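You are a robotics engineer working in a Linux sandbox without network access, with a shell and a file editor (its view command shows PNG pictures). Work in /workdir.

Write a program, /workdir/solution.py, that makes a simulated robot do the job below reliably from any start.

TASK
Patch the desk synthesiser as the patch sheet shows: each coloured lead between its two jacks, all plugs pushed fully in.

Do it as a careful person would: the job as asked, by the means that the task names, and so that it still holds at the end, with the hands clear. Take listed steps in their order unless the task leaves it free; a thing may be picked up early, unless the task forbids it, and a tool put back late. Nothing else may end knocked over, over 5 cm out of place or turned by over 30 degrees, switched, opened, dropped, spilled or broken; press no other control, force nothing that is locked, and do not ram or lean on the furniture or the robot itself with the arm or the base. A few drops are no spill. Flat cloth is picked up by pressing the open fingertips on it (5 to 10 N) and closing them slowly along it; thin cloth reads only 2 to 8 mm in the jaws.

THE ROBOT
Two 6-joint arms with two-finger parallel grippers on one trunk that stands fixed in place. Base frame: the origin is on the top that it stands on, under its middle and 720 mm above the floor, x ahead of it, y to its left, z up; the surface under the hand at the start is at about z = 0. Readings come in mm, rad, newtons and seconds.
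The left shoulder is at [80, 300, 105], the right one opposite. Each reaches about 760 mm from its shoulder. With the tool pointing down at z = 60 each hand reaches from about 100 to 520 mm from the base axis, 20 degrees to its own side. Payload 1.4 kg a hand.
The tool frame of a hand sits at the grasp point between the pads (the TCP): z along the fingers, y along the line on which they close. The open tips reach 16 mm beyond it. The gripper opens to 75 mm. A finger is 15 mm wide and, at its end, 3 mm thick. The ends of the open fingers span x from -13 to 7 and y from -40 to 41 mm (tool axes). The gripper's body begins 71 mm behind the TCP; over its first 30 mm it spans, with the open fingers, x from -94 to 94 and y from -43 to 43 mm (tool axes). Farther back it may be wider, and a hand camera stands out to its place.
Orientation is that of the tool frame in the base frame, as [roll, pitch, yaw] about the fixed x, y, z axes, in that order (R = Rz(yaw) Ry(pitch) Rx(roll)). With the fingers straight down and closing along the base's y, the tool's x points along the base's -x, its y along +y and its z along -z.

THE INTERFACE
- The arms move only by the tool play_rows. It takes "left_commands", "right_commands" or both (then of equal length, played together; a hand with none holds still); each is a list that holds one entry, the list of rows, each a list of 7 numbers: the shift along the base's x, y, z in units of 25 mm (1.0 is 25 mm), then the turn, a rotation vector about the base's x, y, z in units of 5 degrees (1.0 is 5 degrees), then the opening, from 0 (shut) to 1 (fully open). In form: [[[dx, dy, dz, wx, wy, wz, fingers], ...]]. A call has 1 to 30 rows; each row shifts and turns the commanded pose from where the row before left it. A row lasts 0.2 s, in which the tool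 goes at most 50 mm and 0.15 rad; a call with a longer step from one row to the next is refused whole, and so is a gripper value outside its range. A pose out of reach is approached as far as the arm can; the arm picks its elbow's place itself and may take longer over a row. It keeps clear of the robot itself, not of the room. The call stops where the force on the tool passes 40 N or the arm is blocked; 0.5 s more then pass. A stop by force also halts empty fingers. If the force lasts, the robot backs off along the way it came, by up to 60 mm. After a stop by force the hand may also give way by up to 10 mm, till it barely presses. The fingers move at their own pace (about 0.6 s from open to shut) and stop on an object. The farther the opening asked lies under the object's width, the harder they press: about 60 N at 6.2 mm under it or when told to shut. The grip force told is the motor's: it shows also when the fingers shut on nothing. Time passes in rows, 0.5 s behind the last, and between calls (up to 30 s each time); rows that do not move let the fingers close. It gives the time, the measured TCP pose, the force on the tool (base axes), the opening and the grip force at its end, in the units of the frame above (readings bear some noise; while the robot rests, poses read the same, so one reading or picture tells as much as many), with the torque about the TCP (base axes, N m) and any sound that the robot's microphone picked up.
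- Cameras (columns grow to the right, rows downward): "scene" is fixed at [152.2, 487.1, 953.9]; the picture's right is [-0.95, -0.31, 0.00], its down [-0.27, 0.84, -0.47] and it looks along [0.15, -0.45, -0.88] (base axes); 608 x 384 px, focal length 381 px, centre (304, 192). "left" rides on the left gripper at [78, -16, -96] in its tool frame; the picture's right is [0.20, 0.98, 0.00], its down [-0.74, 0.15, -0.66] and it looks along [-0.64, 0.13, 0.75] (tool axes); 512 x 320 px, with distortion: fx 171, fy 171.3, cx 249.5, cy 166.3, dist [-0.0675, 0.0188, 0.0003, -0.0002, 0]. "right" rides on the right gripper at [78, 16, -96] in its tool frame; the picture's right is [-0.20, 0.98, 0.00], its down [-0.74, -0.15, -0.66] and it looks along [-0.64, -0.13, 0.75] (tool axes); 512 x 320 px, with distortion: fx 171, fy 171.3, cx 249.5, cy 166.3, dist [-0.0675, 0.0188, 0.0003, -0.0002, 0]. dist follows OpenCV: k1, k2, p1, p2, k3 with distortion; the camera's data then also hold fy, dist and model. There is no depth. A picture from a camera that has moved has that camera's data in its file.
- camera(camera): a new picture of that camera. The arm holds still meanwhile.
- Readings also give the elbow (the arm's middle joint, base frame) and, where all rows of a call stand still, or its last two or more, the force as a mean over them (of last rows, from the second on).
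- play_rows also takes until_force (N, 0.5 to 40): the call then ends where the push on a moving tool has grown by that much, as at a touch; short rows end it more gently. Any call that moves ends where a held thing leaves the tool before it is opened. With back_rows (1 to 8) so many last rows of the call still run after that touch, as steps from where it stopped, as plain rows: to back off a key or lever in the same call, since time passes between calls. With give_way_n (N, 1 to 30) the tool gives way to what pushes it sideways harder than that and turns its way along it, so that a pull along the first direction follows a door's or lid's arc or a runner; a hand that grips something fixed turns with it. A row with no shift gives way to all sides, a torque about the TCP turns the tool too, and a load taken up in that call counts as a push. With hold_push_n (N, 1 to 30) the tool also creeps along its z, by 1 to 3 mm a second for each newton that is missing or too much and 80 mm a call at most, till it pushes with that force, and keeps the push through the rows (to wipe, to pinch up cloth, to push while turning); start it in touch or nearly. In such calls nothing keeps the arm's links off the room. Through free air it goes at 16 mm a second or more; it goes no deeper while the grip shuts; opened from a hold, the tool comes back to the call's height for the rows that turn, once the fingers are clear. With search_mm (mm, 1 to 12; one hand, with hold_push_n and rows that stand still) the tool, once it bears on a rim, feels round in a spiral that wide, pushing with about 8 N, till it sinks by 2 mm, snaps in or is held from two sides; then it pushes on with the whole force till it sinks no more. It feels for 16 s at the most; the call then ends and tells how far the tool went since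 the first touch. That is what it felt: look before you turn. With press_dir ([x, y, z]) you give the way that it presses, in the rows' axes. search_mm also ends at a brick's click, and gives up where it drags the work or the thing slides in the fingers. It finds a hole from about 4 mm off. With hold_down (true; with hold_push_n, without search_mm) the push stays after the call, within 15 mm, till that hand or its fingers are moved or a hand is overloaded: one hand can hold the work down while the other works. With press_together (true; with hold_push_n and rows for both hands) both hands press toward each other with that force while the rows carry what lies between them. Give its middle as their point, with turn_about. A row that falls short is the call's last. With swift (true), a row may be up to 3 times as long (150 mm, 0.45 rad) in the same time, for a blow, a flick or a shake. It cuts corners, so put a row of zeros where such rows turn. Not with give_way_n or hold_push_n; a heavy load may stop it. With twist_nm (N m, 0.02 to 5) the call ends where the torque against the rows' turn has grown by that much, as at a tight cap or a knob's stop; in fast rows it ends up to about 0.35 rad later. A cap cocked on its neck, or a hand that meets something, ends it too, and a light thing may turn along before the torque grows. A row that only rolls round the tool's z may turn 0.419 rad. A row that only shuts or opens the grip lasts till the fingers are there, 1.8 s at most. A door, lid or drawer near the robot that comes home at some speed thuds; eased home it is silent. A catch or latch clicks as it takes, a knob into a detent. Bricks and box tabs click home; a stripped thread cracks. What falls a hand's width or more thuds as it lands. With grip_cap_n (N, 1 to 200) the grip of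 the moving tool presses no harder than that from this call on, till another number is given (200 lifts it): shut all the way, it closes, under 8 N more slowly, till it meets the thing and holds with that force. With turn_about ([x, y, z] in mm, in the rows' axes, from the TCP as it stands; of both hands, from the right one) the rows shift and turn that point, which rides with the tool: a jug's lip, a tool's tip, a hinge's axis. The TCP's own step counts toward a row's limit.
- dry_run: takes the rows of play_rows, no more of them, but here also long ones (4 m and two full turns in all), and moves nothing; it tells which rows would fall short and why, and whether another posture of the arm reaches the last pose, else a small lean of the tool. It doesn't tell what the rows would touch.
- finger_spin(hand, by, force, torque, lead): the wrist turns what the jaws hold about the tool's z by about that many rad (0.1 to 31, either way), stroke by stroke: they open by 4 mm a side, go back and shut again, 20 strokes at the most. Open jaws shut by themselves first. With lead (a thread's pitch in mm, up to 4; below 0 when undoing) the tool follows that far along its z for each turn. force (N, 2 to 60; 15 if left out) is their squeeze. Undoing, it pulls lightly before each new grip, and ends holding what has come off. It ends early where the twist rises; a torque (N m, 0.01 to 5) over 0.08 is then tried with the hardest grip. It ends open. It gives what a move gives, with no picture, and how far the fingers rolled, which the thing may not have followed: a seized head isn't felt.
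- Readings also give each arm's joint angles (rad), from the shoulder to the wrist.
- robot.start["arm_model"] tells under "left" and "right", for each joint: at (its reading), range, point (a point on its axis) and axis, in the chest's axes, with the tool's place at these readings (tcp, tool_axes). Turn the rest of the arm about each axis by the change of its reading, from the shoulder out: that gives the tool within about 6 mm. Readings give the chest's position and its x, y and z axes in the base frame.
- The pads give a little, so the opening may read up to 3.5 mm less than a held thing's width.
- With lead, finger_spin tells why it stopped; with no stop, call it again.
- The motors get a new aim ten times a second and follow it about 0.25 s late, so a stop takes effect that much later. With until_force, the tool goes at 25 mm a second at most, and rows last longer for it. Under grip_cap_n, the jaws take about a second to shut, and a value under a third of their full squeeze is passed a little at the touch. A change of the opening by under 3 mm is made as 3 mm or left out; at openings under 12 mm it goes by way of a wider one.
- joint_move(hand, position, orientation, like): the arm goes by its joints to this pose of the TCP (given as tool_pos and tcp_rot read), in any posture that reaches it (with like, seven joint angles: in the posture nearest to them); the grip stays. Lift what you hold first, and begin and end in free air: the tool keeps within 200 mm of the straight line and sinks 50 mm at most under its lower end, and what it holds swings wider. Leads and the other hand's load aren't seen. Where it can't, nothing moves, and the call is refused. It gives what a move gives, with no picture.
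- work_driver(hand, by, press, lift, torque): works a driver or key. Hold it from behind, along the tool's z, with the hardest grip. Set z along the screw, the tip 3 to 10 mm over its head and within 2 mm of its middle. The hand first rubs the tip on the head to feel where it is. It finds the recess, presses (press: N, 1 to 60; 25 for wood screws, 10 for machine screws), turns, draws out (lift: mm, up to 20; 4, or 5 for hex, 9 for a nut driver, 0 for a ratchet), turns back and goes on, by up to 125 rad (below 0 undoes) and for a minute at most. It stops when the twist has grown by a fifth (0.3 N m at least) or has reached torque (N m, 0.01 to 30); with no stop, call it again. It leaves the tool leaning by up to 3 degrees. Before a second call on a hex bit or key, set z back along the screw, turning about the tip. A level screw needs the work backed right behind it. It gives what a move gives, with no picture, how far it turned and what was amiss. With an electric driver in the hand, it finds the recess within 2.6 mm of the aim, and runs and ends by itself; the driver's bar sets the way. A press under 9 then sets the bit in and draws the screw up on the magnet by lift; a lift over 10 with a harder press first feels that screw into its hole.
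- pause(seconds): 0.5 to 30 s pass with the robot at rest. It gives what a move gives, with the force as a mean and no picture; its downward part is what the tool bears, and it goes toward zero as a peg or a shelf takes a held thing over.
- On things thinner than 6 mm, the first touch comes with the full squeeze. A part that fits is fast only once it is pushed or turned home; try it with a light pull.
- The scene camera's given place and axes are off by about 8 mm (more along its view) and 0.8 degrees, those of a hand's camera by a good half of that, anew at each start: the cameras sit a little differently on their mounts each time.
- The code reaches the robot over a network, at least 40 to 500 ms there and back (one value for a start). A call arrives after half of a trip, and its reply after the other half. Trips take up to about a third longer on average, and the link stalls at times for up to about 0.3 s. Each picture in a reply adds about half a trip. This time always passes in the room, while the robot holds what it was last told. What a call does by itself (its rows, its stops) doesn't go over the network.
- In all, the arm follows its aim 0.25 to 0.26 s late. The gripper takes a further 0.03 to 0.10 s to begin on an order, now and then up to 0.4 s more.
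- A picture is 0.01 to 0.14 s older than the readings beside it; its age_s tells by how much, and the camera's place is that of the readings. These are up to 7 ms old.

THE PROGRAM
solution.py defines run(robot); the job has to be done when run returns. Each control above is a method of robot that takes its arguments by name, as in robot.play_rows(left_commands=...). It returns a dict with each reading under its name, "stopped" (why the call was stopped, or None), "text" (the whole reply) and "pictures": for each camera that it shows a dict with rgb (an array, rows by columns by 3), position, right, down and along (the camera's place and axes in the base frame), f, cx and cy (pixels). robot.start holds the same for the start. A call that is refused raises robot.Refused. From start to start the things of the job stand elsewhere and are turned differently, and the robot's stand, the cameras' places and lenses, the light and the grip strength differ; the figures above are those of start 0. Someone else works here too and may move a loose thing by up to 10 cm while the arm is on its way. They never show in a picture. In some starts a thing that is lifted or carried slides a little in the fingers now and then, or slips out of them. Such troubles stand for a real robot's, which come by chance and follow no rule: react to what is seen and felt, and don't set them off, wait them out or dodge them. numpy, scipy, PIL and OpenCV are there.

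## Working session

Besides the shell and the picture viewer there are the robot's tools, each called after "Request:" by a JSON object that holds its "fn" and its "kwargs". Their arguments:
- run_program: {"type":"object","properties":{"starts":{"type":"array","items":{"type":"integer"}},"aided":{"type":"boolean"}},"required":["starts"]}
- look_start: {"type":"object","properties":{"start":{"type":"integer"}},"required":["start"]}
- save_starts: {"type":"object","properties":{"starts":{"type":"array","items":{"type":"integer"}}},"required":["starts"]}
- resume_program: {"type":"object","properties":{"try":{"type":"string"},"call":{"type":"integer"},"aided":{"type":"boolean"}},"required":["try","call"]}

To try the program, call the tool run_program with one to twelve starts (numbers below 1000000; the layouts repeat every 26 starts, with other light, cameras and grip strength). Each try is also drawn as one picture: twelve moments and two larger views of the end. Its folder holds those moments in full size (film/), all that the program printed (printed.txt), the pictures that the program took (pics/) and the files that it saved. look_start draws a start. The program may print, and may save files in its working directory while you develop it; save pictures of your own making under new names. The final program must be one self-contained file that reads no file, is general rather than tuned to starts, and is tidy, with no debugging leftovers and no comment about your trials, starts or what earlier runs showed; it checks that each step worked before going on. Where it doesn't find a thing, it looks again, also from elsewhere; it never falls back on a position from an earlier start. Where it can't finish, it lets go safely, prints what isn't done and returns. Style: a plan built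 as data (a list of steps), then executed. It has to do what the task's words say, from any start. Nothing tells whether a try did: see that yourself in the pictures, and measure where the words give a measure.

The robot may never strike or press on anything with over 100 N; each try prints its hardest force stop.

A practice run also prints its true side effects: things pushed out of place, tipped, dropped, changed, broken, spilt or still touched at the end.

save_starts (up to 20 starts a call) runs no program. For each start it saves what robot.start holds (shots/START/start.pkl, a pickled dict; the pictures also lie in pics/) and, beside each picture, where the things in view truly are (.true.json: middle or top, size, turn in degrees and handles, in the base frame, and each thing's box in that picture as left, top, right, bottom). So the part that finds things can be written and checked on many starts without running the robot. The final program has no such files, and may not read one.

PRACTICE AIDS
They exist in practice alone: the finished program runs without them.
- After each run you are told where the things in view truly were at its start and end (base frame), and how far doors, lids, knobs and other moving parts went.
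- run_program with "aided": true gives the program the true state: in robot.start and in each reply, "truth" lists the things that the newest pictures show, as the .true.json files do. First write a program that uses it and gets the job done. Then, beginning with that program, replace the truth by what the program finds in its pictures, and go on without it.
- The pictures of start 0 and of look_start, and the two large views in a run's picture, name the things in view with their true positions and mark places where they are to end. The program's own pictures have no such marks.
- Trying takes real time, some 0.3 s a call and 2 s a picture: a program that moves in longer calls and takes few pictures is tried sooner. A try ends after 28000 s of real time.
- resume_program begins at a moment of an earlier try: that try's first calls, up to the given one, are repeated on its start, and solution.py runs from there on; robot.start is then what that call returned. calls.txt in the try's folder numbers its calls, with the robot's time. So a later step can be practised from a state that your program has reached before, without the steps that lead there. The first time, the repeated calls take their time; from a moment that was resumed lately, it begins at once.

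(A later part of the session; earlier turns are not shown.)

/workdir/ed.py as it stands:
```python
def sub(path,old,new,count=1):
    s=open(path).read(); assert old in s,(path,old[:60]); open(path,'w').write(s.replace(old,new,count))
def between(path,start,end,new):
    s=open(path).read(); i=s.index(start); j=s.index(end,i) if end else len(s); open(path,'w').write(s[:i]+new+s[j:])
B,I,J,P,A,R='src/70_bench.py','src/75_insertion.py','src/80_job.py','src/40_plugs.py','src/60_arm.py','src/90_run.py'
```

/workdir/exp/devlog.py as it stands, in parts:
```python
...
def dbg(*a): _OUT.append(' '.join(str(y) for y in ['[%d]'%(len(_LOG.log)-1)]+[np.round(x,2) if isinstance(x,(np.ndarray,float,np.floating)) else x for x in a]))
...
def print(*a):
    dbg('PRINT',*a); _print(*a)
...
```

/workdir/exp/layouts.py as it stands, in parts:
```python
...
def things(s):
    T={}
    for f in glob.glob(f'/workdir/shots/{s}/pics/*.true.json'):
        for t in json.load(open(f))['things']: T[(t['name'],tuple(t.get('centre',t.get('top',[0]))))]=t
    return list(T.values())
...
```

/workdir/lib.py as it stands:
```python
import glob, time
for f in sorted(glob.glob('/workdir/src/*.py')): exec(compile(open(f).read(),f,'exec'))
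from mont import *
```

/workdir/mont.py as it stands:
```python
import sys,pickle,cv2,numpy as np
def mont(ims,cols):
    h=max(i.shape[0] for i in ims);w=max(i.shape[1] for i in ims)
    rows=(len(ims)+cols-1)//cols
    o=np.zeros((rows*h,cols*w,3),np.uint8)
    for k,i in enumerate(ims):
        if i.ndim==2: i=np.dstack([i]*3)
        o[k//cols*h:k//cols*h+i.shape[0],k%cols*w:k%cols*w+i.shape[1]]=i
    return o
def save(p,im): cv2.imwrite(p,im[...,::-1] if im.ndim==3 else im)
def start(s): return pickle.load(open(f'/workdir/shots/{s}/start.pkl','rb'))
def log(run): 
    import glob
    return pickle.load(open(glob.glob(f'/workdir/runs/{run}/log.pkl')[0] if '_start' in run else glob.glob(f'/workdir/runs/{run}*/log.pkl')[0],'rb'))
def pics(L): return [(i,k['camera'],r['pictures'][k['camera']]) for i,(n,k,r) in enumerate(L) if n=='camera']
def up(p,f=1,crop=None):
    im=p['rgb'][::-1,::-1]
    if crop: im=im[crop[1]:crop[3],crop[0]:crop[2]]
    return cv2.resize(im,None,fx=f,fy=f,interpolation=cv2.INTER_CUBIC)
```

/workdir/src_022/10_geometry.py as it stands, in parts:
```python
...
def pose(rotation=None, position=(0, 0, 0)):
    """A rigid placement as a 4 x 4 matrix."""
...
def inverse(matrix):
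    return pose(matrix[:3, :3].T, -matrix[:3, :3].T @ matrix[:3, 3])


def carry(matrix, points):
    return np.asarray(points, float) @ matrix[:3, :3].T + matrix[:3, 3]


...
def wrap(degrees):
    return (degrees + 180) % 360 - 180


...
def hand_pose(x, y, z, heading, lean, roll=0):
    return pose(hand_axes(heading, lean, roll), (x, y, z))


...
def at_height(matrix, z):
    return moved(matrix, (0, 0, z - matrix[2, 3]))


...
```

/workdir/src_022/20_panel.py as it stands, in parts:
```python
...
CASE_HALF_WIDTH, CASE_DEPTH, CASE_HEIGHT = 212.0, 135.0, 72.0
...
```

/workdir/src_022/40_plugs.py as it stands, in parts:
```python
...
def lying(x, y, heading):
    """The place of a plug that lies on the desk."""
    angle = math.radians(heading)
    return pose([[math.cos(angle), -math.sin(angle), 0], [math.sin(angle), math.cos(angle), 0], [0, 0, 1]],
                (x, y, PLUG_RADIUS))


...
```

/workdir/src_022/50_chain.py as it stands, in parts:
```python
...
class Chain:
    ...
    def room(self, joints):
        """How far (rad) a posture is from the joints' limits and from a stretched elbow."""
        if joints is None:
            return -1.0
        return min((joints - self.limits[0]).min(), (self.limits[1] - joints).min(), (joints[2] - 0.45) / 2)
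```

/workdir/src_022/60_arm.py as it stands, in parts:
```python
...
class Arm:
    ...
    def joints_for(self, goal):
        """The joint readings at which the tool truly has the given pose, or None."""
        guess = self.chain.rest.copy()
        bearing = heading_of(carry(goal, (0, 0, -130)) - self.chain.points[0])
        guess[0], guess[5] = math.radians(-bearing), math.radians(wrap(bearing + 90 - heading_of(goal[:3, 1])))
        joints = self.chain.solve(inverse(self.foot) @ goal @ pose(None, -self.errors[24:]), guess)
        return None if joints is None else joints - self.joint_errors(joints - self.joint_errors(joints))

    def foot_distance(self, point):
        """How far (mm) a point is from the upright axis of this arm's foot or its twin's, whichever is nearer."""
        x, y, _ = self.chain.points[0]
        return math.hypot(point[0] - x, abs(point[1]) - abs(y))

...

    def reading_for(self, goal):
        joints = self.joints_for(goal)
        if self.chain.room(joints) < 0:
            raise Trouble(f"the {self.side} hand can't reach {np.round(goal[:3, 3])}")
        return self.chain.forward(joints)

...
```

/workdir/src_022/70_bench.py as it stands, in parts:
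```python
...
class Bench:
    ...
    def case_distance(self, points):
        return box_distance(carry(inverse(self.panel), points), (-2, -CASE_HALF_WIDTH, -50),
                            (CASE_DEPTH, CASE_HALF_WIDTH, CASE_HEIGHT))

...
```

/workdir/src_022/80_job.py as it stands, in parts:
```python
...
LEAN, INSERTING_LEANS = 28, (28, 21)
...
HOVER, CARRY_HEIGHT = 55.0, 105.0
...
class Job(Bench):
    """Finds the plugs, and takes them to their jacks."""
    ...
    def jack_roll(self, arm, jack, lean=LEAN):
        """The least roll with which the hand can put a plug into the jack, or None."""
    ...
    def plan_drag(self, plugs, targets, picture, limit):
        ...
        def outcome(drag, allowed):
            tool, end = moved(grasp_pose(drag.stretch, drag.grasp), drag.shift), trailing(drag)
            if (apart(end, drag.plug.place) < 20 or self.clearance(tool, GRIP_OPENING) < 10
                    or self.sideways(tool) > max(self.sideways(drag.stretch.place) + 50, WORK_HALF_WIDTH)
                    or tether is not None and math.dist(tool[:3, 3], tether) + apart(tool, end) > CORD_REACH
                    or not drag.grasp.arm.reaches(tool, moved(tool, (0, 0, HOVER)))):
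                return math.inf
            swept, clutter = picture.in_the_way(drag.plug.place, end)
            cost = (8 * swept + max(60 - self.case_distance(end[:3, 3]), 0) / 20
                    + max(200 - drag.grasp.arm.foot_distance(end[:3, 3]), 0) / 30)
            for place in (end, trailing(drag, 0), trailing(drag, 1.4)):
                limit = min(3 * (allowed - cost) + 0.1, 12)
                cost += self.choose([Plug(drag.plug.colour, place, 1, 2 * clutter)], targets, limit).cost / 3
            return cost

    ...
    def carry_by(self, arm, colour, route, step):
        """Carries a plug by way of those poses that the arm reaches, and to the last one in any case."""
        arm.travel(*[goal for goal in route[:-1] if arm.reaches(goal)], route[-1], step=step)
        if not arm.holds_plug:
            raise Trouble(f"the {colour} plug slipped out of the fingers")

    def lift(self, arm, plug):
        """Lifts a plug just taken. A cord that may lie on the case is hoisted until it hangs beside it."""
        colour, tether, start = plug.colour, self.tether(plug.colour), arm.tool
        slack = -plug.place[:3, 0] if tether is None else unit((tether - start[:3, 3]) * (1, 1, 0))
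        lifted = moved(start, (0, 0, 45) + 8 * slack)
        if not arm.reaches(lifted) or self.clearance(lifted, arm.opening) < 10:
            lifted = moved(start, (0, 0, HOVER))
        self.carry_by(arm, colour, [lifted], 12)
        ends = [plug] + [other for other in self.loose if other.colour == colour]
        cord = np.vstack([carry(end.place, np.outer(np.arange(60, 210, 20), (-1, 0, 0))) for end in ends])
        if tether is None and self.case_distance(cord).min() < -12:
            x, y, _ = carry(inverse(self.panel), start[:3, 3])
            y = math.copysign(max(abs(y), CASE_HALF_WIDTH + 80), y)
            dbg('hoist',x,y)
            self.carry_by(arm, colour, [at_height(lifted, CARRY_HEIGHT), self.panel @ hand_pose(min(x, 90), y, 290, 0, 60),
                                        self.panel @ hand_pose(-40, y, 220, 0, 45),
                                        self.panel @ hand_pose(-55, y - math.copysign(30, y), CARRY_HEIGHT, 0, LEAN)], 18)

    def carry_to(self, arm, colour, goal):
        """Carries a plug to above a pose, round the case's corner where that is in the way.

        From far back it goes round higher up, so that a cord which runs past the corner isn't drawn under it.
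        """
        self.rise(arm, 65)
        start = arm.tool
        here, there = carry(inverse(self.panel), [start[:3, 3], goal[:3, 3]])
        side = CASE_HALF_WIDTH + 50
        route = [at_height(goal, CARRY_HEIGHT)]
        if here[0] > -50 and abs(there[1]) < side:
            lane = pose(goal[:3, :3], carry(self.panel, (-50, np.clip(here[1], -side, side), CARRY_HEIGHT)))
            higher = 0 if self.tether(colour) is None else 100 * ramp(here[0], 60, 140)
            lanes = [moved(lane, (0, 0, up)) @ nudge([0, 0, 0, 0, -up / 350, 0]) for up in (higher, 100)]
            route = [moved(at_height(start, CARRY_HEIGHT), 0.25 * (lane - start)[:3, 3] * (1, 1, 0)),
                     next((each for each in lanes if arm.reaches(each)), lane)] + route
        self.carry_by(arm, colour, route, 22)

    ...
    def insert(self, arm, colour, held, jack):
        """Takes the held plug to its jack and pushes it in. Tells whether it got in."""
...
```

```bash
cd /workdir && cat > exp/feet.py <<'E'
import sys; sys.path.insert(0,'/workdir')
from lib import *
import glob
# closest approach of each hand's camera / tcp to the other arm's foot, in all logged runs
rows=[]
for d in sorted(sum([glob.glob(f'/workdir/runs/{a}*') for a in sys.argv[1:]],[])):
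    run=d.split('/')[-1]
    try: L=log(run)
    except Exception: continue
    for i,(n,k,r) in enumerate(L):
        if n!='play_rows': continue
        side='left' if 'left_commands' in k else 'right'
        T=pose(Rotation.from_euler('xyz',r[side+'_tcp_rot']).as_matrix(),r[side+'_tool_pos'])
        cam=carry(T,(78,-16 if side=='left' else 16,-96)); tcp=T[:3,3]
        f=np.array([80,-300 if side=='left' else 300])
        dc,dt=math.dist(cam[:2],f),math.dist(tcp[:2],f)
        if dc<150 or dt<160: rows.append((run,i,side,round(dc),round(cam[2]),round(dt),round(tcp[2]),np.round(tcp[:2]),r['stopped'],[kk for kk in r if 'reach' in kk]))
for r in rows: print(*r)
E
python3 exp/feet.py 019 020 021 022 023 | head -120; python3 - <<'E'
import sys; sys.path.insert(0,'/workdir')
from lib import *
s=start(0); print(s['arm_model']['left']['point'], s['arm_model']['left']['range'])
E
```

```text
020_start13 297 left 202 137 125 89 [ 170. -213.] None []
020_start13 299 left 195 85 117 37 [ 164. -218.] None []
020_start13 300 left 194 74 116 26 [ 163. -219.] None []
020_start13 301 left 194 74 116 26 [ 164. -219.] None []
020_start13 302 left 206 115 129 65 [ 170. -208.] None []
020_start13 303 left 208 123 132 72 [ 171. -205.] None []
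020_start20 140 right 149 99 233 53 [255. 146.] None []
020_start20 142 right 149 96 232 50 [254. 146.] None []
020_start20 143 right 149 95 234 50 [257. 148.] None []
020_start7 83 right 82 162 163 111 [229. 236.] None []
020_start7 85 right 81 93 162 42 [229. 238.] None []
020_start7 87 right 80 98 162 46 [231. 240.] None []
020_start7 88 right 83 99 169 48 [238. 240.] None []
020_start7 89 right 83 95 168 44 [238. 240.] None []
020_start7 90 right 85 95 172 44 [242. 240.] None []
020_start7 91 right 96 93 191 44 [261. 240.] None []
020_start7 92 right 97 93 192 43 [262. 239.] None []
020_start7 93 right 95 94 187 43 [258. 240.] None []
020_start7 94 right 95 95 187 43 [257. 241.] None []
020_start7 95 right 84 164 163 113 [229. 235.] None []
020_start7 97 right 103 184 173 133 [230. 213.] None []
020_start7 144 right 65 159 151 108 [227. 265.] None []
020_start7 146 right 62 95 150 44 [227. 268.] None []
020_start7 148 right 61 89 152 38 [229. 270.] None []
020_start7 149 right 59 95 154 44 [232. 276.] None []
020_start7 150 right 64 91 159 40 [236. 273.] None []
020_start7 151 right 69 91 163 39 [240. 271.] None []
020_start7 152 right 67 93 162 42 [240. 272.] None []
020_start7 153 right 77 89 177 40 [255. 272.] stopped in row 16 (right hand): the force on the tool passed its limit at 40 N (the readings are from after the stop); the commanded pose is now the measured one []
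020_start7 154 right 74 90 176 42 [254. 275.] None []
020_start7 155 right 77 155 180 108 [259. 275.] None []
020_start7 156 right 66 149 161 100 [237. 266.] None []
020_start7 158 right 70 182 167 136 [244. 265.] None []
021_start33 81 right 83 160 164 110 [231. 236.] None []
021_start33 83 right 82 90 165 40 [232. 238.] None []
021_start33 85 right 80 99 165 48 [235. 241.] None []
021_start33 86 right 82 98 169 47 [238. 240.] None []
021_start33 87 right 85 95 172 43 [241. 240.] None []
021_start33 88 right 86 96 174 44 [243. 240.] None []
021_start33 89 right 96 94 191 45 [261. 239.] None []
021_start33 90 right 96 94 191 45 [261. 239.] None []
021_start33 91 right 94 95 187 45 [257. 240.] None []
021_start33 92 right 95 96 188 45 [258. 240.] None []
021_start33 93 right 85 162 169 111 [237. 237.] None []
021_start33 95 right 105 181 183 130 [243. 217.] None []
021_start33 134 right 64 164 154 114 [231. 268.] None []
021_start33 136 right 62 98 155 48 [232. 271.] None []
021_start33 138 right 62 88 155 38 [233. 271.] None []
021_start33 139 right 62 93 158 42 [236. 275.] None []
021_start33 140 right 66 92 163 42 [241. 273.] None []
021_start33 141 right 69 93 166 42 [243. 272.] None []
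021_start33 142 right 80 90 183 41 [261. 272.] None []
021_start33 144 right 82 87 187 40 [265. 273.] None []
021_start33 145 right 83 88 188 40 [266. 273.] None []
021_start33 146 right 80 89 182 41 [261. 274.] None []
021_start33 147 right 79 92 181 43 [259. 276.] None []
021_start33 148 right 65 159 158 109 [235. 270.] None []
021_start33 151 right 82 117 179 68 [255. 262.] None []
021_start33 153 right 78 96 181 46 [259. 273.] None []
021_start33 154 right 78 91 181 41 [259. 274.] None []
021_start33 155 right 78 91 181 42 [259. 274.] None []
021_start33 157 right 82 90 187 41 [265. 273.] None []
021_start33 158 right 79 91 183 41 [261. 274.] None []
021_start33 159 right 78 93 181 43 [260. 277.] None []
021_start33 160 right 64 167 162 118 [239. 272.] None []
021_start33 161 right 61 161 155 111 [232. 271.] None []
021_start33 163 right 63 191 158 142 [236. 272.] None []
021_start36 213 left 194 132 106 96 [ 170. -244.] None []
021_start36 215 left 182 92 89 48 [ 152. -248.] None ['left hand out of reach, approached as far as the arm can']
021_start36 216 left 204 159 107 114 [ 158. -227.] None []
021_start36 217 left 189 163 95 121 [ 152. -238.] None ['left hand out of reach, approached as far as the arm can']
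021_start36 218 left 205 181 109 139 [ 157. -223.] None []
021_start36 226 left 219 143 127 86 [ 155. -198.] None []
021_start36 228 left 225 99 133 40 [ 157. -191.] None []
021_start36 229 left 225 88 133 30 [ 157. -192.] None []
021_start36 230 left 225 85 132 28 [ 157. -192.] None []
021_start36 231 left 225 85 132 28 [ 156. -192.] None []
021_start36 232 left 216 93 111 35 [ 113. -194.] None ['left hand out of reach, approached as far as the arm can']
021_start36 233 left 216 94 112 36 [ 117. -194.] None []
021_start36 234 left 217 184 113 129 [ 120. -194.] None []
021_start36 772 left 203 166 88 123 [ 109. -217.] None ['left hand out of reach, approached as far as the arm can']
021_start36 830 left 179 133 81 89 [ 124. -233.] None []
021_start36 832 left 180 141 83 97 [ 126. -231.] None ['left hand out of reach, approached as far as the arm can']
021_start36 833 left 180 141 82 96 [ 124. -231.] None ['left hand out of reach, approached as far as the arm can']
021_start36 834 left 180 141 82 96 [ 124. -231.] None ['left hand out of reach, approached as far as the arm can']
021_start36 835 left 180 141 82 96 [ 124. -231.] None ['left hand out of reach, approached as far as the arm can']
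021_start36 836 left 182 158 84 114 [ 125. -229.] None ['left hand out of reach, approached as far as the arm can']
021_start36 837 left 182 159 84 114 [ 125. -229.] None ['left hand out of reach, approached as far as the arm can']
021_start36 915 left 180 140 83 94 [ 132. -234.] None []
021_start36 917 left 179 168 83 123 [ 133. -237.] None []
021_start36 918 left 153 148 67 101 [ 132. -258.] None ['left hand out of reach, approached as far as the arm can']
021_start36 919 left 173 162 84 115 [ 138. -239.] None []
021_start36 920 left 192 186 102 140 [ 144. -220.] None []
021_start50 114 right 146 164 239 114 [296. 198.] None []
021_start50 115 right 146 164 239 114 [296. 198.] None []
021_start50 117 right 142 99 235 49 [294. 203.] None []
021_start50 119 right 143 100 236 50 [295. 203.] None []
021_start50 120 right 144 102 238 52 [298. 205.] None []
021_start50 121 right 147 101 241 50 [301. 203.] None []
021_start50 122 right 149 99 244 49 [304. 203.] None []
021_start50 127 right 143 92 237 42 [296. 202.] None []
021_start50 128 right 144 100 237 50 [296. 203.] None []
021_start50 129 right 144 101 237 52 [297. 205.] None []
021_start50 130 right 147 105 242 56 [302. 204.] None []
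021_start50 137 right 144 161 237 110 [295. 201.] None []
021_start50 139 right 145 194 237 144 [296. 202.] None []
021_start50 481 right 144 167 237 117 [296. 202.] None []
021_start50 483 right 145 192 239 143 [298. 203.] None []
022_start50 80 right 143 165 235 115 [293. 201.] None []
022_start50 81 right 143 165 235 115 [293. 201.] None []
022_start50 83 right 139 101 232 51 [292. 204.] None []
022_start50 85 right 141 97 233 47 [292. 203.] None []
022_start50 86 right 142 104 236 53 [295. 204.] None []
022_start50 87 right 146 102 240 52 [300. 204.] None []
022_start50 88 right 148 99 243 49 [303. 204.] None []
022_start50 89 right 149 100 244 50 [305. 204.] None []
022_start50 94 right 142 161 233 110 [292. 203.] None []
022_start50 96 right 142 197 234 146 [293. 203.] None []
022_start58 78 right 112 171 200 123 [269. 232.] None []
022_start58 80 right 108 108 199 60 [268. 237.] None []
[[60.0, 300.0, -40.9], [80.0, 299.8, 0.0], [80.0, 299.8, 0.0], [194.8, 299.0, 237.8], [447.0, 297.2, 243.8], [484.3, 296.9, 168.7], [443.8, 297.0, 134.5]] [[-2.58309, 3.01942], [-1.53589, 2.05949], [0.0, 0.0], [0.03491, 3.05433], [-1.53589, 1.53589], [0.03491, 3.10669], [-2.05949, 2.05949]]Exception ignored on flushing sys.stdout:
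BrokenPipeError: [Errno 32] Broken pipe
```

```bash
cd /workdir && python3 exp/brief.py 023_start71 023_start73; grep -v "aimed\|press\|seating\|hold\|touch\|down" runs/023_start71/dbg.txt | sed -n 18,110p | cut -c1-220; cat exp/tr.py exp/multi.py
```

```text
== 023_start71
   220 g FILTER OUT 222:takeR(479,-391,-23)c-0.4>7 half GRIP
   258 o ENVELOPE OUT 258:takeR(440,-403,10)c2.8>9 260:takeR(431,-431,-28)c-0.1>9
   282 o AMPLIFIER LEVEL 307:DRAGR(337,-119,-12)>(333,-173,31) 315!the right arm fell short of [ 236. -234.   25.]!
   315 o AMPLIFIER LEVEL 349:takeL(320,604,-95)c5.4>None 351!the left arm fell short of [321. 605.  71.]!
   351 o AMPLIFIER LEVEL 351:takeL(320,604,-95)c7.8>None 353!the left arm fell short of [321. 605.  71.]!
   364 o AMPLIFIER LEVEL 375:takeL(320,604,-95)c9.9>None 377!the left arm fell short of [319. 605.  74.]!
   377 o AMPLIFIER LEVEL 426:takeR(282,-108,-179)c15.0>None 481:takeL(283,-108,-178)c19.2>None 524:DRAGL(342,-112,-5)>(300,-91,-9) 542:DRAGL(327,-62,8)>(252,-68,11) 559:takeR(261,-60,23)c5.6>11 569!the right arm fell short of [ 321. -158.  105.]!
   569 o AMPLIFIER LEVEL 621:takeR(215,-141,-166)c18.6>None 630:DRAGR(345,-101,31)>(301,-208,47) 632!the orange cord doesn't lie as thought!
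   648 o AMPLIFIER LEVEL 652:DRAGR(345,-101,31)>(296,-204,50) 660!the right arm fell short of [ 236. -267.   26.]!
   660 o AMPLIFIER LEVEL 700:takeR(243,-111,10)c11.0>11 713:takeR(256,-121,4)c10.8>11 760:DRAGR(256,-122,4)>(298,-198,32) 814:DRAGR(256,-120,4)>(251,-205,21) 830:DRAGR(322,-117,42)>(305,-179,57) 838!the right arm fell short of [ 239. -288.   25.]!
   838 o AMPLIFIER LEVEL 848:DRAGR(326,-119,51)>(334,-220,77) 856!the right arm fell short of [ 314. -324.   26.]!
   874 car the right hand 876!orange lead into AMPLIFIER LEVEL; orange lead in!
   order bbyyrrggoooooooooo
== 023_start73
   148 g AMPLIFIER IN 148:takeR(389,-388,2)c-0.4>10 miss half GRIP
   221 o AMPLIFIER LEVEL 221:takeR(287,-478,15)c-0.5>11 238!the right arm was stopped: stopped in row 25 (ri!
   242 o ENVELOPE OUT 244:takeR(297,-512,-57)c-0.5>9 GRIP
   278 r SEQUENCER PITCH 278:takeL(442,321,33)c-0.3>0 283:takeL(418,353,32)c-0.3>0 291:takeR(286,165,70)c1.7>0 HOIST 298!the right hand can't reach [256. 199. 105.]!
   298 r SEQUENCER PITCH 307:DRAGL(297,149,65)>(240,99,50) 322:takeR(244,103,44)c0.9>0 HOIST 329!the right hand can't reach [256. 199. 105.]!
   329 r SEQUENCER PITCH 337:takeR(243,100,50)c3.2>0 HOIST 346!the right hand can't reach [256. 199. 105.]!
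   346 r OSCILLATOR PITCH 353:takeR(238,102,57)c5.3>2 HOIST 362!the right hand can't reach [256. 199. 105.]!
   362 r OSCILLATOR PITCH 370:takeR(233,98,59)c7.8>2 HOIST 379!the right hand can't reach [256. 199. 105.]!
   379 r OSCILLATOR PITCH 386:takeR(228,99,64)c4.8>2 HOIST 395!the right hand can't reach [256. 199. 105.]!
   412 r SEQUENCER PITCH 417:takeR(219,92,68)c5.4>0 HOIST 426!the right hand can't reach [256. 199. 105.]!
   426 r SEQUENCER PITCH 433:takeR(217,94,74)c5.3>0 HOIST 442!the right hand can't reach [256. 199. 105.]!
   442 r SEQUENCER PITCH 450:takeR(211,87,77)c4.8>0 HOIST 459!the right hand can't reach [256. 199. 105.]!
   459 r OSCILLATOR PITCH 466:takeR(207,89,80)c7.7>2 HOIST 475!the right hand can't reach [256. 199. 105.]!
   475 r OSCILLATOR PITCH 482:takeR(203,88,84)c5.2>2 HOIST 491!the right hand can't reach [256. 199. 105.]!
   491 r OSCILLATOR PITCH 499:takeR(200,86,85)c7.2>2 HOIST 508!the right hand can't reach [256. 199. 105.]!
   524 r SEQUENCER PITCH 529:takeR(194,85,87)c6.8>0 HOIST 538!the right hand can't reach [256. 199. 105.]!
   538 r SEQUENCER PITCH 545:takeR(189,84,89)c7.7>0 HOIST 554!the right hand can't reach [256. 199. 105.]!
   554 r SEQUENCER PITCH 561:takeR(188,83,90)c7.3>0 HOIST 570!the right hand can't reach [256. 199. 105.]!
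   570 r OSCILLATOR PITCH 584:DRAGL(185,82,90)>(186,27,90) 600:takeR(175,45,79)c2.6>2 HOIST 607!the right hand can't reach [256. 199. 105.]!
   607 r OSCILLATOR PITCH 617:DRAGR(290,59,110)>(259,-11,74) 621!the red cord doesn't lie as thought!
   621 r OSCILLATOR PITCH 628:DRAGR(290,59,110)>(259,-11,74) 632!the red cord doesn't lie as thought!
   648 car the right hand 650!red lead into SEQUENCER PITCH; red lead into OSC!
   order yybbggooorrrrrrrrrrrrrrrrrr
[36] sheet 0.57 ryrb????????
[36] sheet 0.72 ryrbubugyo??
[36] sheet 0.73 ?yrbubugyogo
[36] sheet 0.73 ryrbubugyogo
[36] STEP look over the desk
[39] right sees o0.95/0.03+0(449,-443,10) o0.95/0.14+0(440,-403,10) y0.94/0.00+0(479,-276,25) g0.94/0.00+0(522,-393,16) g0.93/0.00+0(510,-355,16) y0.87/0.01+0(456,-244,22)
[41] right sees g0.96/0.01+0(523,-394,16) y0.96/0.06+0(479,-277,25) y0.96/0.03+0(462,-241,25) o0.96/0.32-3(440,-403,10) o0.95/0.07+0(449,-443,10) g0.94/0.00+0(510,-355,17)
[45] left sees r0.95/0.04+3(338,349,12) b0.95/0.00+0(418,310,-19) b0.95/0.00+0(405,272,-19) r0.94/0.01+0(331,387,11) o0.80/2.28+6(348,620,10)
[45] STEP blue lead into OSCILLATOR RAMP
[45] take blue [405.8  272.83] -19.76 left (False, 28, 0, 0, 28.0) -0.27 3
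[47] left sees b0.95/0.00+0(418,310,-19) b0.94/0.00+0(405,272,-19)
[66] STEP blue lead into FILTER IN
[68] left sees b0.96/0.00+0(397,302,22)
[68] take blue [397.49 302.35] 22.42 left (False, 28, 0, 0, 28.0) -0.3 5
[70] left sees b0.94/0.00+0(396,302,22)
[90] STEP yellow lead into ENVELOPE GATE
[90] take yellow [ 462.7  -241.03] 25.98 right (False, 28, 0, 0, 28.0) 0.01 8
[95] right sees y0.97/0.02+0(480,-275,24) y0.96/0.01+0(462,-239,25)
[114] STEP yellow lead into SEQUENCER GATE
[116] right sees y0.73/0.03+0(427,-272,-30)
[118] right sees y0.95/0.00+0(425,-269,-29)
[118] take yellow [ 425.29 -269.5 ] -29.07 right (False, 28, 12, 0, 28.0) 0.57 1
[120] right sees y0.96/0.01+0(426,-270,-29)
[137] stuck [-0.78 -0.02 -2.77] 9.0
[149] STEP red lead into SEQUENCER PITCH
[149] take red [338.98 349.14] 12.37 left (False, 28, 0, 0, 28.0) 0.08 0
[154] left sees r0.95/0.02+0(328,388,11) r0.95/0.01+0(337,349,11)
[173] STEP red lead into OSCILLATOR PITCH
[175] left sees r0.95/0.01+0(330,386,40)
[175] take red [330.32 386.85] 40.89 left (False, 28, 0, 0, 28.0) -0.25 2
[177] left sees r0.95/0.00+0(329,387,40)
[196] STEP green lead into AMPLIFIER IN
[196] take green [ 510.74 -355.9 ] 17.23 right (False, 28, 0, 0, 28.0) -0.35 10
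[201] right sees g0.94/0.00+0(523,-394,16) g0.94/0.00+0(511,-355,16)
[220] STEP green lead into FILTER OUT
[222] right sees g0.95/0.00+0(479,-391,-23)
[222] take green [ 479.82 -391.27] -23.96 right (False, 28, 0, 0, 28.0) -0.39 7
[224] right sees g0.94/0.00+0(479,-391,-23)
[239] stuck [ 8.7   0.07 -0.85] 9.0
[252] gripped 10.5 [-3.12  0.   11.09] [-2.24  0.   12.82]
[258] STEP orange lead into ENVELOPE OUT
[258] take orange [ 440.8  -403.81] 10.93 right (False, 28, 0, 0, 28.0) 2.79 9
[260] right sees o0.96/0.03+0(431,-431,-28)
[260] take orange [ 431.12 -431.76] -28.19 right (False, 28, 0, 0, 28.0) -0.13 9
[263] right sees o0.96/0.01+0(431,-431,-28)
[282] STEP orange lead into AMPLIFIER LEVEL
[287] left sees
[289] left sees
[291] left sees o0.79/2.64+6(348,619,10)
[293] left sees
[295] left sees
[297] left sees
[299] left sees
[303] right sees
[305] right sees o0.87/0.53+0(338,-121,-10) o0.66/0.83+6(292,-114,172)
[307] right sees o0.85/0.48+0(337,-119,-12)
[307] drag orange [ 337.27 -119.85] -12.04 at [ 211.6  -116.03] 11.96 right (False, 2, 0, 0, 15.0) [  24.86 -117.4     0.  ] to [ 333.74 -173.3 ] 31.72 5.22
[309] stretch [ 211.6  -116.03] 11.96 1.0 0.0 0
[313] cord held 1.8
[315] PRINT orange lead into AMPLIFIER LEVEL: the right arm fell short of [ 236. -234.   25.]
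[315] STEP orange lead into AMPLIFIER LEVEL
[319] right sees o0.78/0.81+6(342,-111,-4)
[321] right sees
[323] right sees o0.68/0.93+6(342,-112,11)
[325] right sees
[329] left sees o0.66/1.06+3(333,-116,41)
[333] right sees
[335] right sees
[337] right sees
[339] right sees
[343] left sees o0.70/1.90-6(342,-112,-3)
[345] left sees
[347] left sees
[349] left sees o0.82/0.00+0(320,604,-95)
[349] take orange [320.8  604.78] -95.41 left (True, 28, 0, 0, 28.0) 5.42 None
[351] PRINT orange lead into AMPLIFIER LEVEL: the left arm fell short of [321. 605.  71.]
[351] STEP orange lead into AMPLIFIER LEVEL
[351] take orange [320.8  604.78] -95.41 left (True, 21, 0, 0, 28.0) 7.77 None
[353] PRINT orange lead into AMPLIFIER LEVEL: the left arm fell short of [321. 605.  71.]
[353] STEP check all plugs
[364] STEP orange lead into AMPLIFIER LEVEL
[369] left sees o0.66/2.29+0(252,563,29)
[371] left sees o0.65/2.04-3(267,572,43)
[373] left sees
[375] left sees
[375] take orange [320.8  604.78] -95.41 left (True, 28, 12, 0, 28.0) 9.86 None
[377] PRINT orange lead into AMPLIFIER LEVEL: the left arm fell short of [319. 605.  74.]
[377] STEP orange lead into AMPLIFIER LEVEL
[380] left sees o0.71/2.85+0(364,619,-173)
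[382] left sees
[384] left sees
[386] left sees
[388] left sees
import sys; sys.path.insert(0,'/workdir')
from lib import *
L=log(sys.argv[1]); cols=sys.argv[2].split(',')
for i in range(int(sys.argv[3]),int(sys.argv[4])+1):
    n,k,r=L[i]
    side=k.get('camera') or list(k)[0].split('_')[0]
    print(i,n[:3],r.get(side+'_wrist_force'),r.get('heard') or '',*[(t['name'][0],*t['centre'],t['yaw'],t.get('tilt')) for t in r.get('truth') or [] if ('plug' in t['name'] or 'synth' in t['name']) and t['name'].split()[0] in cols])
import sys; sys.path.insert(0,'/workdir')
from lib import *
# multi.py zoom crop run:i,i run:i
f=float(sys.argv[1]); crop={'all':None,'mid':(136,60,376,260),'tip':(196,90,316,210),'wide':(76,60,436,320)}[sys.argv[2]]
ims=[]
for a in sys.argv[3:]:
    run,idx=a.split(':'); L=log(run)
    for i in map(int,idx.split(',')):
        while L[i][0]!='camera': i-=1
        n,k,r=L[i]
        im=np.ascontiguousarray(up(r['pictures'][k['camera']],f,crop)); im=(255*(im/255.)**0.7).astype(np.uint8)
        cv2.putText(im,'%s:%d'%(run.split('start')[-1],i),(4,14),0,0.5,(255,255,0),1); ims.append(im)
save('tmp/a.png',mont(ims,max(1,min(len(ims),1540//ims[0].shape[1]))))
```

```bash
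cd /workdir && python3 exp/multi.py 1 all 023_start71:39,41,95,201,224,260,263,283,305 ; python3 exp/tr.py 023_start71 orange 36 310 | awk 'NF>6' | cut -c1-160 | awk '{k=$0; sub(/^[0-9]+ [a-z]+ (None|\[[^]]*\])/,"",k); if(k!=p) print; p=k}' | head -40
```

```text
36 cam None  ('o', 433.0, -402.0, 6.0, -79.0, 90) ('o', 442.0, -441.0, 6.0, -78.0, 90)
61 pla [-8.3, -1.1, 1.7] snap ('o', 433.0, -402.0, 6.0, -79.0, 90) ('o', 442.0, -441.0, 6.0, -78.0, 90)
62 pla [-10.6, 1.2, 1.8]  ('o', 433.0, -402.0, 6.0, -79.0, 90) ('o', 442.0, -441.0, 6.0, -78.0, 90)
85 pla [-8.9, -0.1, -0.2] snap ('o', 433.0, -402.0, 6.0, -79.0, 90) ('o', 442.0, -441.0, 6.0, -78.0, 90)
86 pla [-9.1, 0.4, 2.5]  ('o', 433.0, -402.0, 6.0, -79.0, 90) ('o', 442.0, -441.0, 6.0, -78.0, 90)
95 cam None  ('o', 433.0, -402.0, 6.0, -79.0, 90)
102 cam None  ('o', 433.0, -402.0, 6.0, -79.0, 90) ('o', 442.0, -441.0, 6.0, -78.0, 90)
109 pla [-12.6, -1.9, -0.8] snap ('o', 433.0, -402.0, 6.0, -79.0, 90) ('o', 442.0, -441.0, 6.0, -78.0, 90)
110 pla [-12.0, 1.1, 1.8]  ('o', 433.0, -402.0, 6.0, -79.0, 90) ('o', 442.0, -441.0, 6.0, -78.0, 90)
149 cam None  ('o', 442.0, -441.0, 6.0, -78.0, 90)
168 pla [-6.8, 1.0, -0.6] snap ('o', 442.0, -441.0, 6.0, -78.0, 90)
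169 pla [-8.2, 0.7, 2.0]  ('o', 442.0, -441.0, 6.0, -78.0, 90)
191 pla [-11.1, 0.5, -1.4] snap ('o', 442.0, -441.0, 6.0, -78.0, 90)
192 pla [-10.3, 1.1, 1.7]  ('o', 442.0, -441.0, 6.0, -78.0, 90)
201 cam None  ('o', 433.0, -402.0, 6.0, -79.0, 90) ('o', 442.0, -441.0, 6.0, -78.0, 90)
205 pla [-2.0, 0.1, 4.0]  ('o', 433.0, -401.0, 6.0, -79.0, 90) ('o', 442.0, -441.0, 6.0, -78.0, 90)
207 pla [-1.3, -0.7, -0.8]  ('o', 409.0, -320.0, 6.0, -76.0, 89) ('o', 442.0, -440.0, 6.0, -85.0, 90)
209 pla [0.0, 0.0, 0.5]  ('o', 408.0, -318.0, 6.0, -74.0, 90) ('o', 442.0, -440.0, 6.0, -85.0, 90)
210 cam None  ('o', 408.0, -318.0, 6.0, -73.0, 89) ('o', 442.0, -440.0, 6.0, -85.0, 90)
211 pla [-0.7, -0.6, 0.2]  ('o', 408.0, -318.0, 6.0, -73.0, 90) ('o', 442.0, -440.0, 6.0, -86.0, 90)
215 pla [-8.2, -0.3, -1.3] snap ('o', 408.0, -318.0, 6.0, -73.0, 90) ('o', 442.0, -440.0, 6.0, -86.0, 90)
216 pla [-10.1, 0.7, 2.4]  ('o', 408.0, -318.0, 6.0, -73.0, 90) ('o', 442.0, -440.0, 6.0, -86.0, 90)
224 cam None  ('o', 442.0, -440.0, 6.0, -86.0, 90)
230 pla [-0.7, -1.8, -0.6]  ('o', 423.0, -431.0, 6.0, -118.0, 90)
231 cam None  ('o', 299.0, -141.0, 7.0, -35.0, 84) ('o', 423.0, -431.0, 6.0, -118.0, 90)
232 pla [-0.6, 0.7, 0.5]  ('o', 294.0, -145.0, 6.0, -28.0, 88) ('o', 423.0, -431.0, 6.0, -118.0, 90)
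238 pla [-9.8, 0.2, 0.5]  ('o', 294.0, -145.0, 6.0, -28.0, 89) ('o', 423.0, -431.0, 6.0, -118.0, 90)
253 pla [-10.7, -2.2, 0.9] snap ('o', 294.0, -145.0, 6.0, -28.0, 89) ('o', 423.0, -431.0, 6.0, -119.0, 90)
254 pla [-8.7, 1.5, 3.3]  ('o', 294.0, -145.0, 6.0, -28.0, 89) ('o', 423.0, -431.0, 6.0, -119.0, 90)
260 cam None  ('o', 423.0, -431.0, 6.0, -119.0, 90)
267 pla [-2.0, 0.5, 7.2]  ('o', 423.0, -431.0, 6.0, -120.0, 91)
268 pla [-0.7, -0.1, -1.4]  ('o', 416.0, -427.0, 47.0, -119.0, 90)
269 pla [-0.2, -0.6, 1.0]  ('o', 328.0, -93.0, 95.0, -93.0, 91)
270 cam None  ('o', 330.0, -118.0, 6.0, -100.0, 90) ('o', 328.0, -93.0, 95.0, -93.0, 91)
271 pla [1.0, -0.6, 0.8]  ('o', 330.0, -122.0, 6.0, -101.0, 90) ('o', 329.0, -92.0, 32.0, -93.0, 91)
273 pla [-0.2, -0.1, -0.3]  ('o', 330.0, -122.0, 6.0, -101.0, 90) ('o', 328.0, -94.0, 29.0, -93.0, 91)
274 pla [0.2, 1.3, 0.3]  ('o', 330.0, -122.0, 6.0, -101.0, 90) ('o', 329.0, -94.0, 29.0, -93.0, 91)
275 pla [-0.5, -0.6, -0.9]  ('o', 330.0, -122.0, 6.0, -101.0, 90) ('o', 333.0, -94.0, 29.0, -93.0, 91)
276 pla [-0.2, -0.3, 0.0]  ('o', 330.0, -122.0, 6.0, -101.0, 90) ('o', 337.0, -93.0, 30.0, -93.0, 91)
277 pla [-10.3, -1.2, 1.1] snap ('o', 331.0, -122.0, 6.0, -102.0, 90) ('o', 350.0, -96.0, 29.0, -93.0, 92)
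```

View /workdir/tmp/a.png

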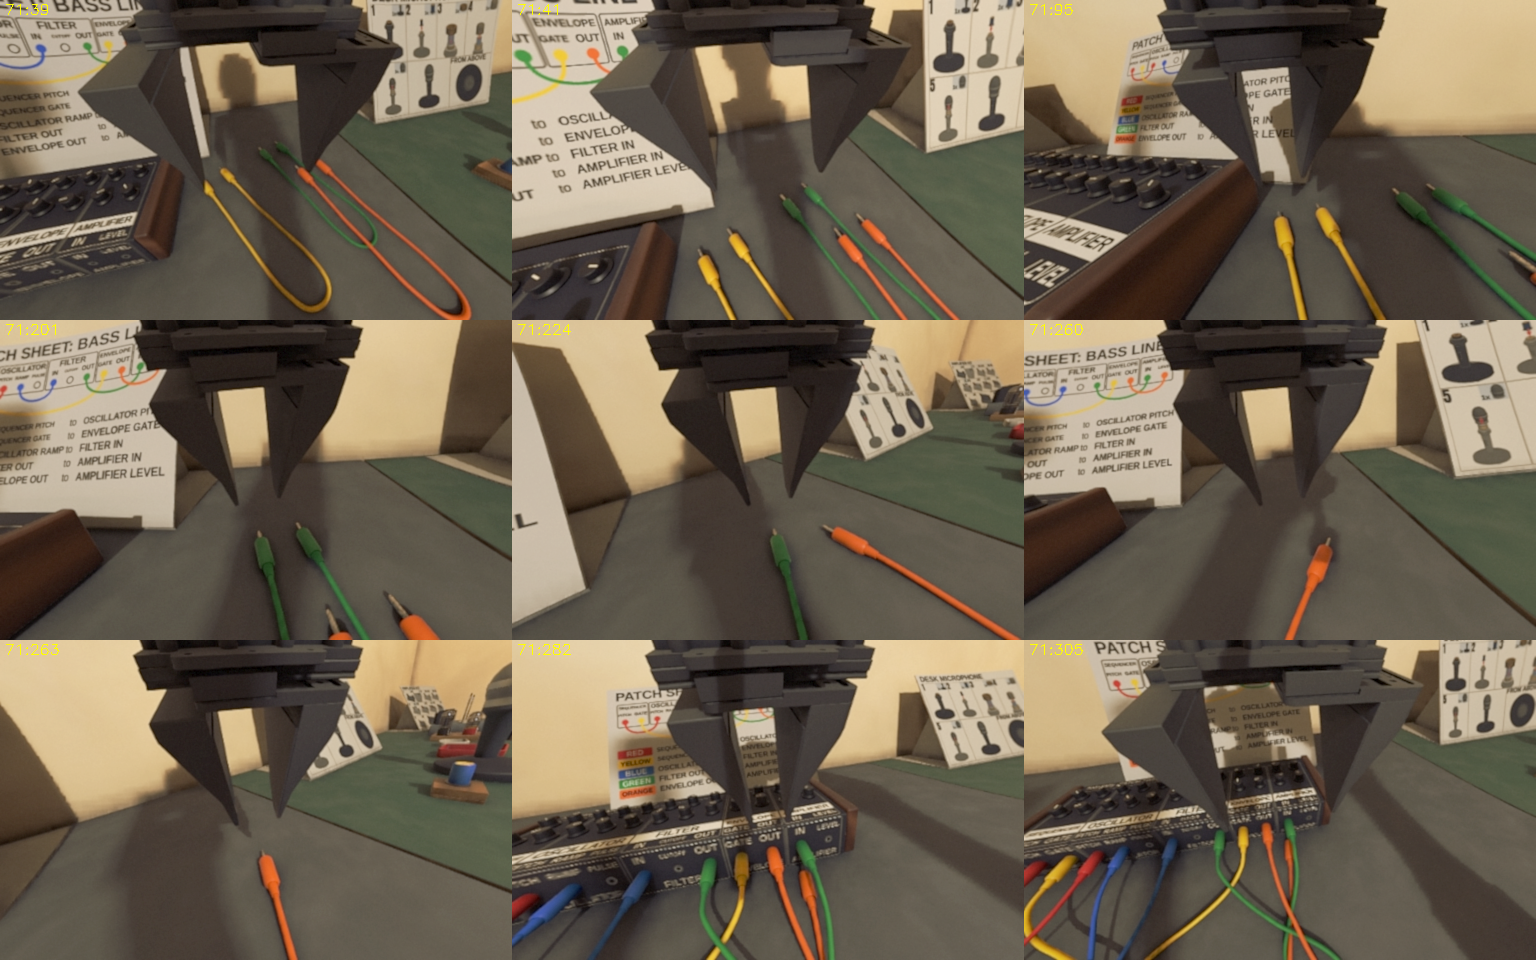

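```bash
cd /workdir && python3 - <<'E'
from ed import *
between(A,'    def foot_distance(self, point):','    def reading_for','''    def foot_distances(self, point):
        """How far (mm) a point is from the upright axis of this arm's foot, and from that of its twin."""
        x, y, _ = self.chain.points[0]
        return np.hypot(point[0] - x, point[1] - np.array([y, -y]))

    def reaches(self, *goals):
        """Whether the poses leave room in the joints, and between the hand and the arms' feet or the trunk."""
        for goal in goals:
            camera, tcp = carry(goal, [self.told_mount[:3, 3], (0, 0, 0)])
            at_foot = any(point[2] < self.chain.points[0][2] + above and np.any(self.foot_distances(point) < gaps)
                          for point, above, gaps in ((camera, 135, (104, 66)), (tcp, 40, (122, 122))))
            if at_foot or math.hypot(*camera[:2]) < 110 or self.chain.room(self.joints_for(goal)) < 0.1:
                return False
        return True

''')
sub(J,'drag.grasp.arm.foot_distance(end[:3, 3])','drag.grasp.arm.foot_distances(end[:3, 3]).min()')
between(J,'        if tether is None and self.case_distance(cord).min() < -12:','    def carry_to','''        x, y, _ = carry(inverse(self.panel), start[:3, 3])
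        if tether is None and x > -20 and self.case_distance(cord).min() < -12:
            y = math.copysign(max(abs(y), CASE_HALF_WIDTH + 80), y)
            dbg('hoist',x,y)
            route = [at_height(lifted, CARRY_HEIGHT), self.panel @ hand_pose(min(x, 90), y, 290, 0, 60),
                     self.panel @ hand_pose(-40, y, 220, 0, 45),
                     self.panel @ hand_pose(-55, y - math.copysign(30, y), CARRY_HEIGHT, 0, LEAN)]
            self.carry_by(arm, colour, [lifted] + [goal for goal in route if arm.reaches(goal)], 18)

''')
E
cat > exp/rolls.py <<'E'
import sys; sys.path.insert(0,'/workdir')
from lib import *
sys.path.insert(0,'/workdir/exp')
from layouts import things
class R: pass
for s in range(26):
    rb=R(); rb.start=start(s); job=Job(rb)
    t=[t for t in things(s) if 'synth' in t['name'] and 'size' in t and 'sheet' not in t['name']][0]
    if s==0: print(t)
    a=np.radians(t['yaw']+90); c=np.array(t['centre'][:2])-np.array([np.cos(a),np.sin(a)])*t['size'][1]/2
    job.panel=lying(*c,t['yaw']+90); job.panel[2,3]=0
    print(s,np.round(c),wrap(t['yaw']+90),[[job.jack_roll(arm,j) for j in (0,1,2,3,8,9,10,11)] for arm in job.arms])
E
python3 exp/rolls.py; cat exp/under.py | head -60
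```

```text
import sys,glob,re; sys.path.insert(0,'/workdir')
from lib import *
def covering(pic,plug):
    st=pic.cord_of(plug)
    pts=np.array([plug.place[:3,3]]+[s.place[:3,3] for s in st]); 
    if len(pts)<2: return {},pts
    along=np.r_[0,np.cumsum(np.linalg.norm(np.diff(pts,axis=0),axis=1))]
    t=np.arange(0,along[-1],1.0)
    line=np.stack([np.interp(t,along,pts[:,0]),np.interp(t,along,pts[:,1]),np.interp(t,[12,28],[9,3])],-1)[None]
    own=pic.sample(pic.maps[plug.colour],line)
    return {c:float((pic.sample(m,line)*(1-own)).sum()) for c,m in pic.maps.items() if c!=plug.colour},line[0]
if __name__=='__main__':
  seen=set(); ims=[]
  for d in sorted(g for a in sys.argv[1:] for g in glob.glob(f'/workdir/runs/{a}*')):
    run=d.split('/')[-1]; lay=int(run.split('start')[1])%26; L=log(run)
    first=int(re.search(r'\[(\d+)\] STEP \w+ lead',open(d+'/dbg.txt').read())[1])
    out=[]
    for i in range(first+1):
        nt=dict(L[i][2].get('notes',[])).get('plugs')
        if not nt: continue
        pic=PlugPicture(Sighting(View(L[i][2]['pictures'][L[i][1]['camera']]),None,nt['camera']))
        tot=Counter(); ln=Counter()
        for p in nt['found']:
            p=Plug(*p)
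            if p.score<0.8: continue
            c,line=covering(pic,p); ln[p.colour[0]]+=len(line)
            for k,v in c.items(): tot[p.colour[0]+'<'+k[0]]+=v
        out.append('%d:'%i+' '.join('%s%.0f'%kv for kv in tot.items() if kv[1]>=1)+' ('+' '.join('%s%d'%kv for kv in ln.items())+')')
    print('%2d'%lay,run,' | '.join(out),flush=True)Traceback (most recent call last):
  File "/workdir/exp/rolls.py", line 8, in <module>
    t=[t for t in things(s) if 'synth' in t['name'] and 'size' in t and 'sheet' not in t['name']][0]
      ~~~~~~~~~~~~~~~~~~~~~~~~~~~~~~~~~~~~~~~~~~~~~~~~~~~~~~~~~~~~~~~~~~~~~~~~~~~~~~~~~~~~~~~~~~~^^^
IndexError: list index out of range
```

```bash
cd /workdir && python3 - <<'E'
import sys; sys.path.insert(0,'/workdir'); sys.path.insert(0,'/workdir/exp')
from layouts import things
for t in things(19): print(t)
E
python3 exp/layouts.py >/dev/null
```

```text
{'name': 'red patch lead', 'centre': [207.0, 344.0, 3.0], 'corners': [[122.0, 343.0, 2.0], [129.0, 311.0, 2.0], [308.0, 345.0, 6.0], [300.0, 384.0, 6.0]], 'top_z': 6.0, 'box': [313, -1, 370, 28]}
{'name': 'red plug', 'centre': [323.0, 389.0, 6.0], 'size': [12.0, 12.0, 51.0], 'yaw': -78.0, 'tilt': 90, 'foot_top_z': [0.0, 12.0], 'box': [336, 27, 363, 85]}
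{'name': 'red plug', 'centre': [331.0, 349.0, 6.0], 'size': [12.0, 12.0, 51.0], 'yaw': -78.0, 'tilt': 90, 'foot_top_z': [0.0, 12.0], 'box': [300, 26, 320, 83]}
{'name': 'yellow patch lead', 'centre': [353.0, -310.0, 3.0], 'corners': [[272.0, -332.0, 2.0], [285.0, -360.0, 2.0], [451.0, -286.0, 6.0], [434.0, -250.0, 6.0]], 'top_z': 6.0}
{'name': 'yellow plug', 'centre': [455.0, -240.0, 6.0], 'size': [12.0, 12.0, 51.0], 'yaw': -65.0, 'tilt': 90, 'foot_top_z': [0.0, 12.0]}
{'name': 'yellow plug', 'centre': [472.0, -276.0, 6.0], 'size': [12.0, 12.0, 51.0], 'yaw': -65.0, 'tilt': 90, 'foot_top_z': [0.0, 12.0]}
{'name': 'blue patch lead', 'centre': [285.0, 302.0, 3.0], 'corners': [[200.0, 309.0, 2.0], [201.0, 280.0, 2.0], [376.0, 282.0, 6.0], [389.0, 320.0, 6.0]], 'top_z': 6.0, 'box': [235, -2, 304, 103]}
{'name': 'blue plug', 'centre': [411.0, 312.0, 6.0], 'size': [12.0, 12.0, 51.0], 'yaw': -109.0, 'tilt': 90, 'foot_top_z': [0.0, 12.0], 'box': [244, 100, 268, 134]}
{'name': 'blue plug', 'centre': [398.0, 274.0, 6.0], 'size': [12.0, 12.0, 51.0], 'yaw': -109.0, 'tilt': 90, 'foot_top_z': [0.0, 12.0], 'box': [217, 83, 239, 120]}
{'name': 'green patch lead', 'centre': [392.0, -408.0, 3.0], 'corners': [[308.0, -417.0, 2.0], [319.0, -447.0, 2.0], [493.0, -399.0, 6.0], [481.0, -361.0, 6.0]], 'top_z': 6.0}
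{'name': 'green plug', 'centre': [504.0, -354.0, 6.0], 'size': [12.0, 12.0, 51.0], 'yaw': -73.0, 'tilt': 90, 'foot_top_z': [0.0, 12.0]}
{'name': 'green plug', 'centre': [515.0, -392.0, 6.0], 'size': [12.0, 12.0, 51.0], 'yaw': -73.0, 'tilt': 90, 'foot_top_z': [0.0, 12.0]}
{'name': 'orange patch lead', 'centre': [318.0, -446.0, 4.0], 'corners': [[234.0, -448.0, 5.0], [240.0, -478.0, 2.0], [419.0, -446.0, 6.0], [410.0, -406.0, 6.0]], 'top_z': 6.0}
{'name': 'orange plug', 'centre': [433.0, -402.0, 6.0], 'size': [12.0, 12.0, 51.0], 'yaw': -79.0, 'tilt': 90, 'foot_top_z': [-1.0, 13.0]}
{'name': 'orange plug', 'centre': [442.0, -441.0, 6.0], 'size': [12.0, 12.0, 51.0], 'yaw': -78.0, 'tilt': 90, 'foot_top_z': [-1.0, 13.0]}
{'name': 'diffuser block', 'centre': [400.0, 523.0, 53.0], 'size': [38.0, 38.0, 105.0], 'yaw': -90.0, 'tilt': 0, 'foot_top_z': [0.0, 105.0], 'box': [373, 127, 487, 209]}
```

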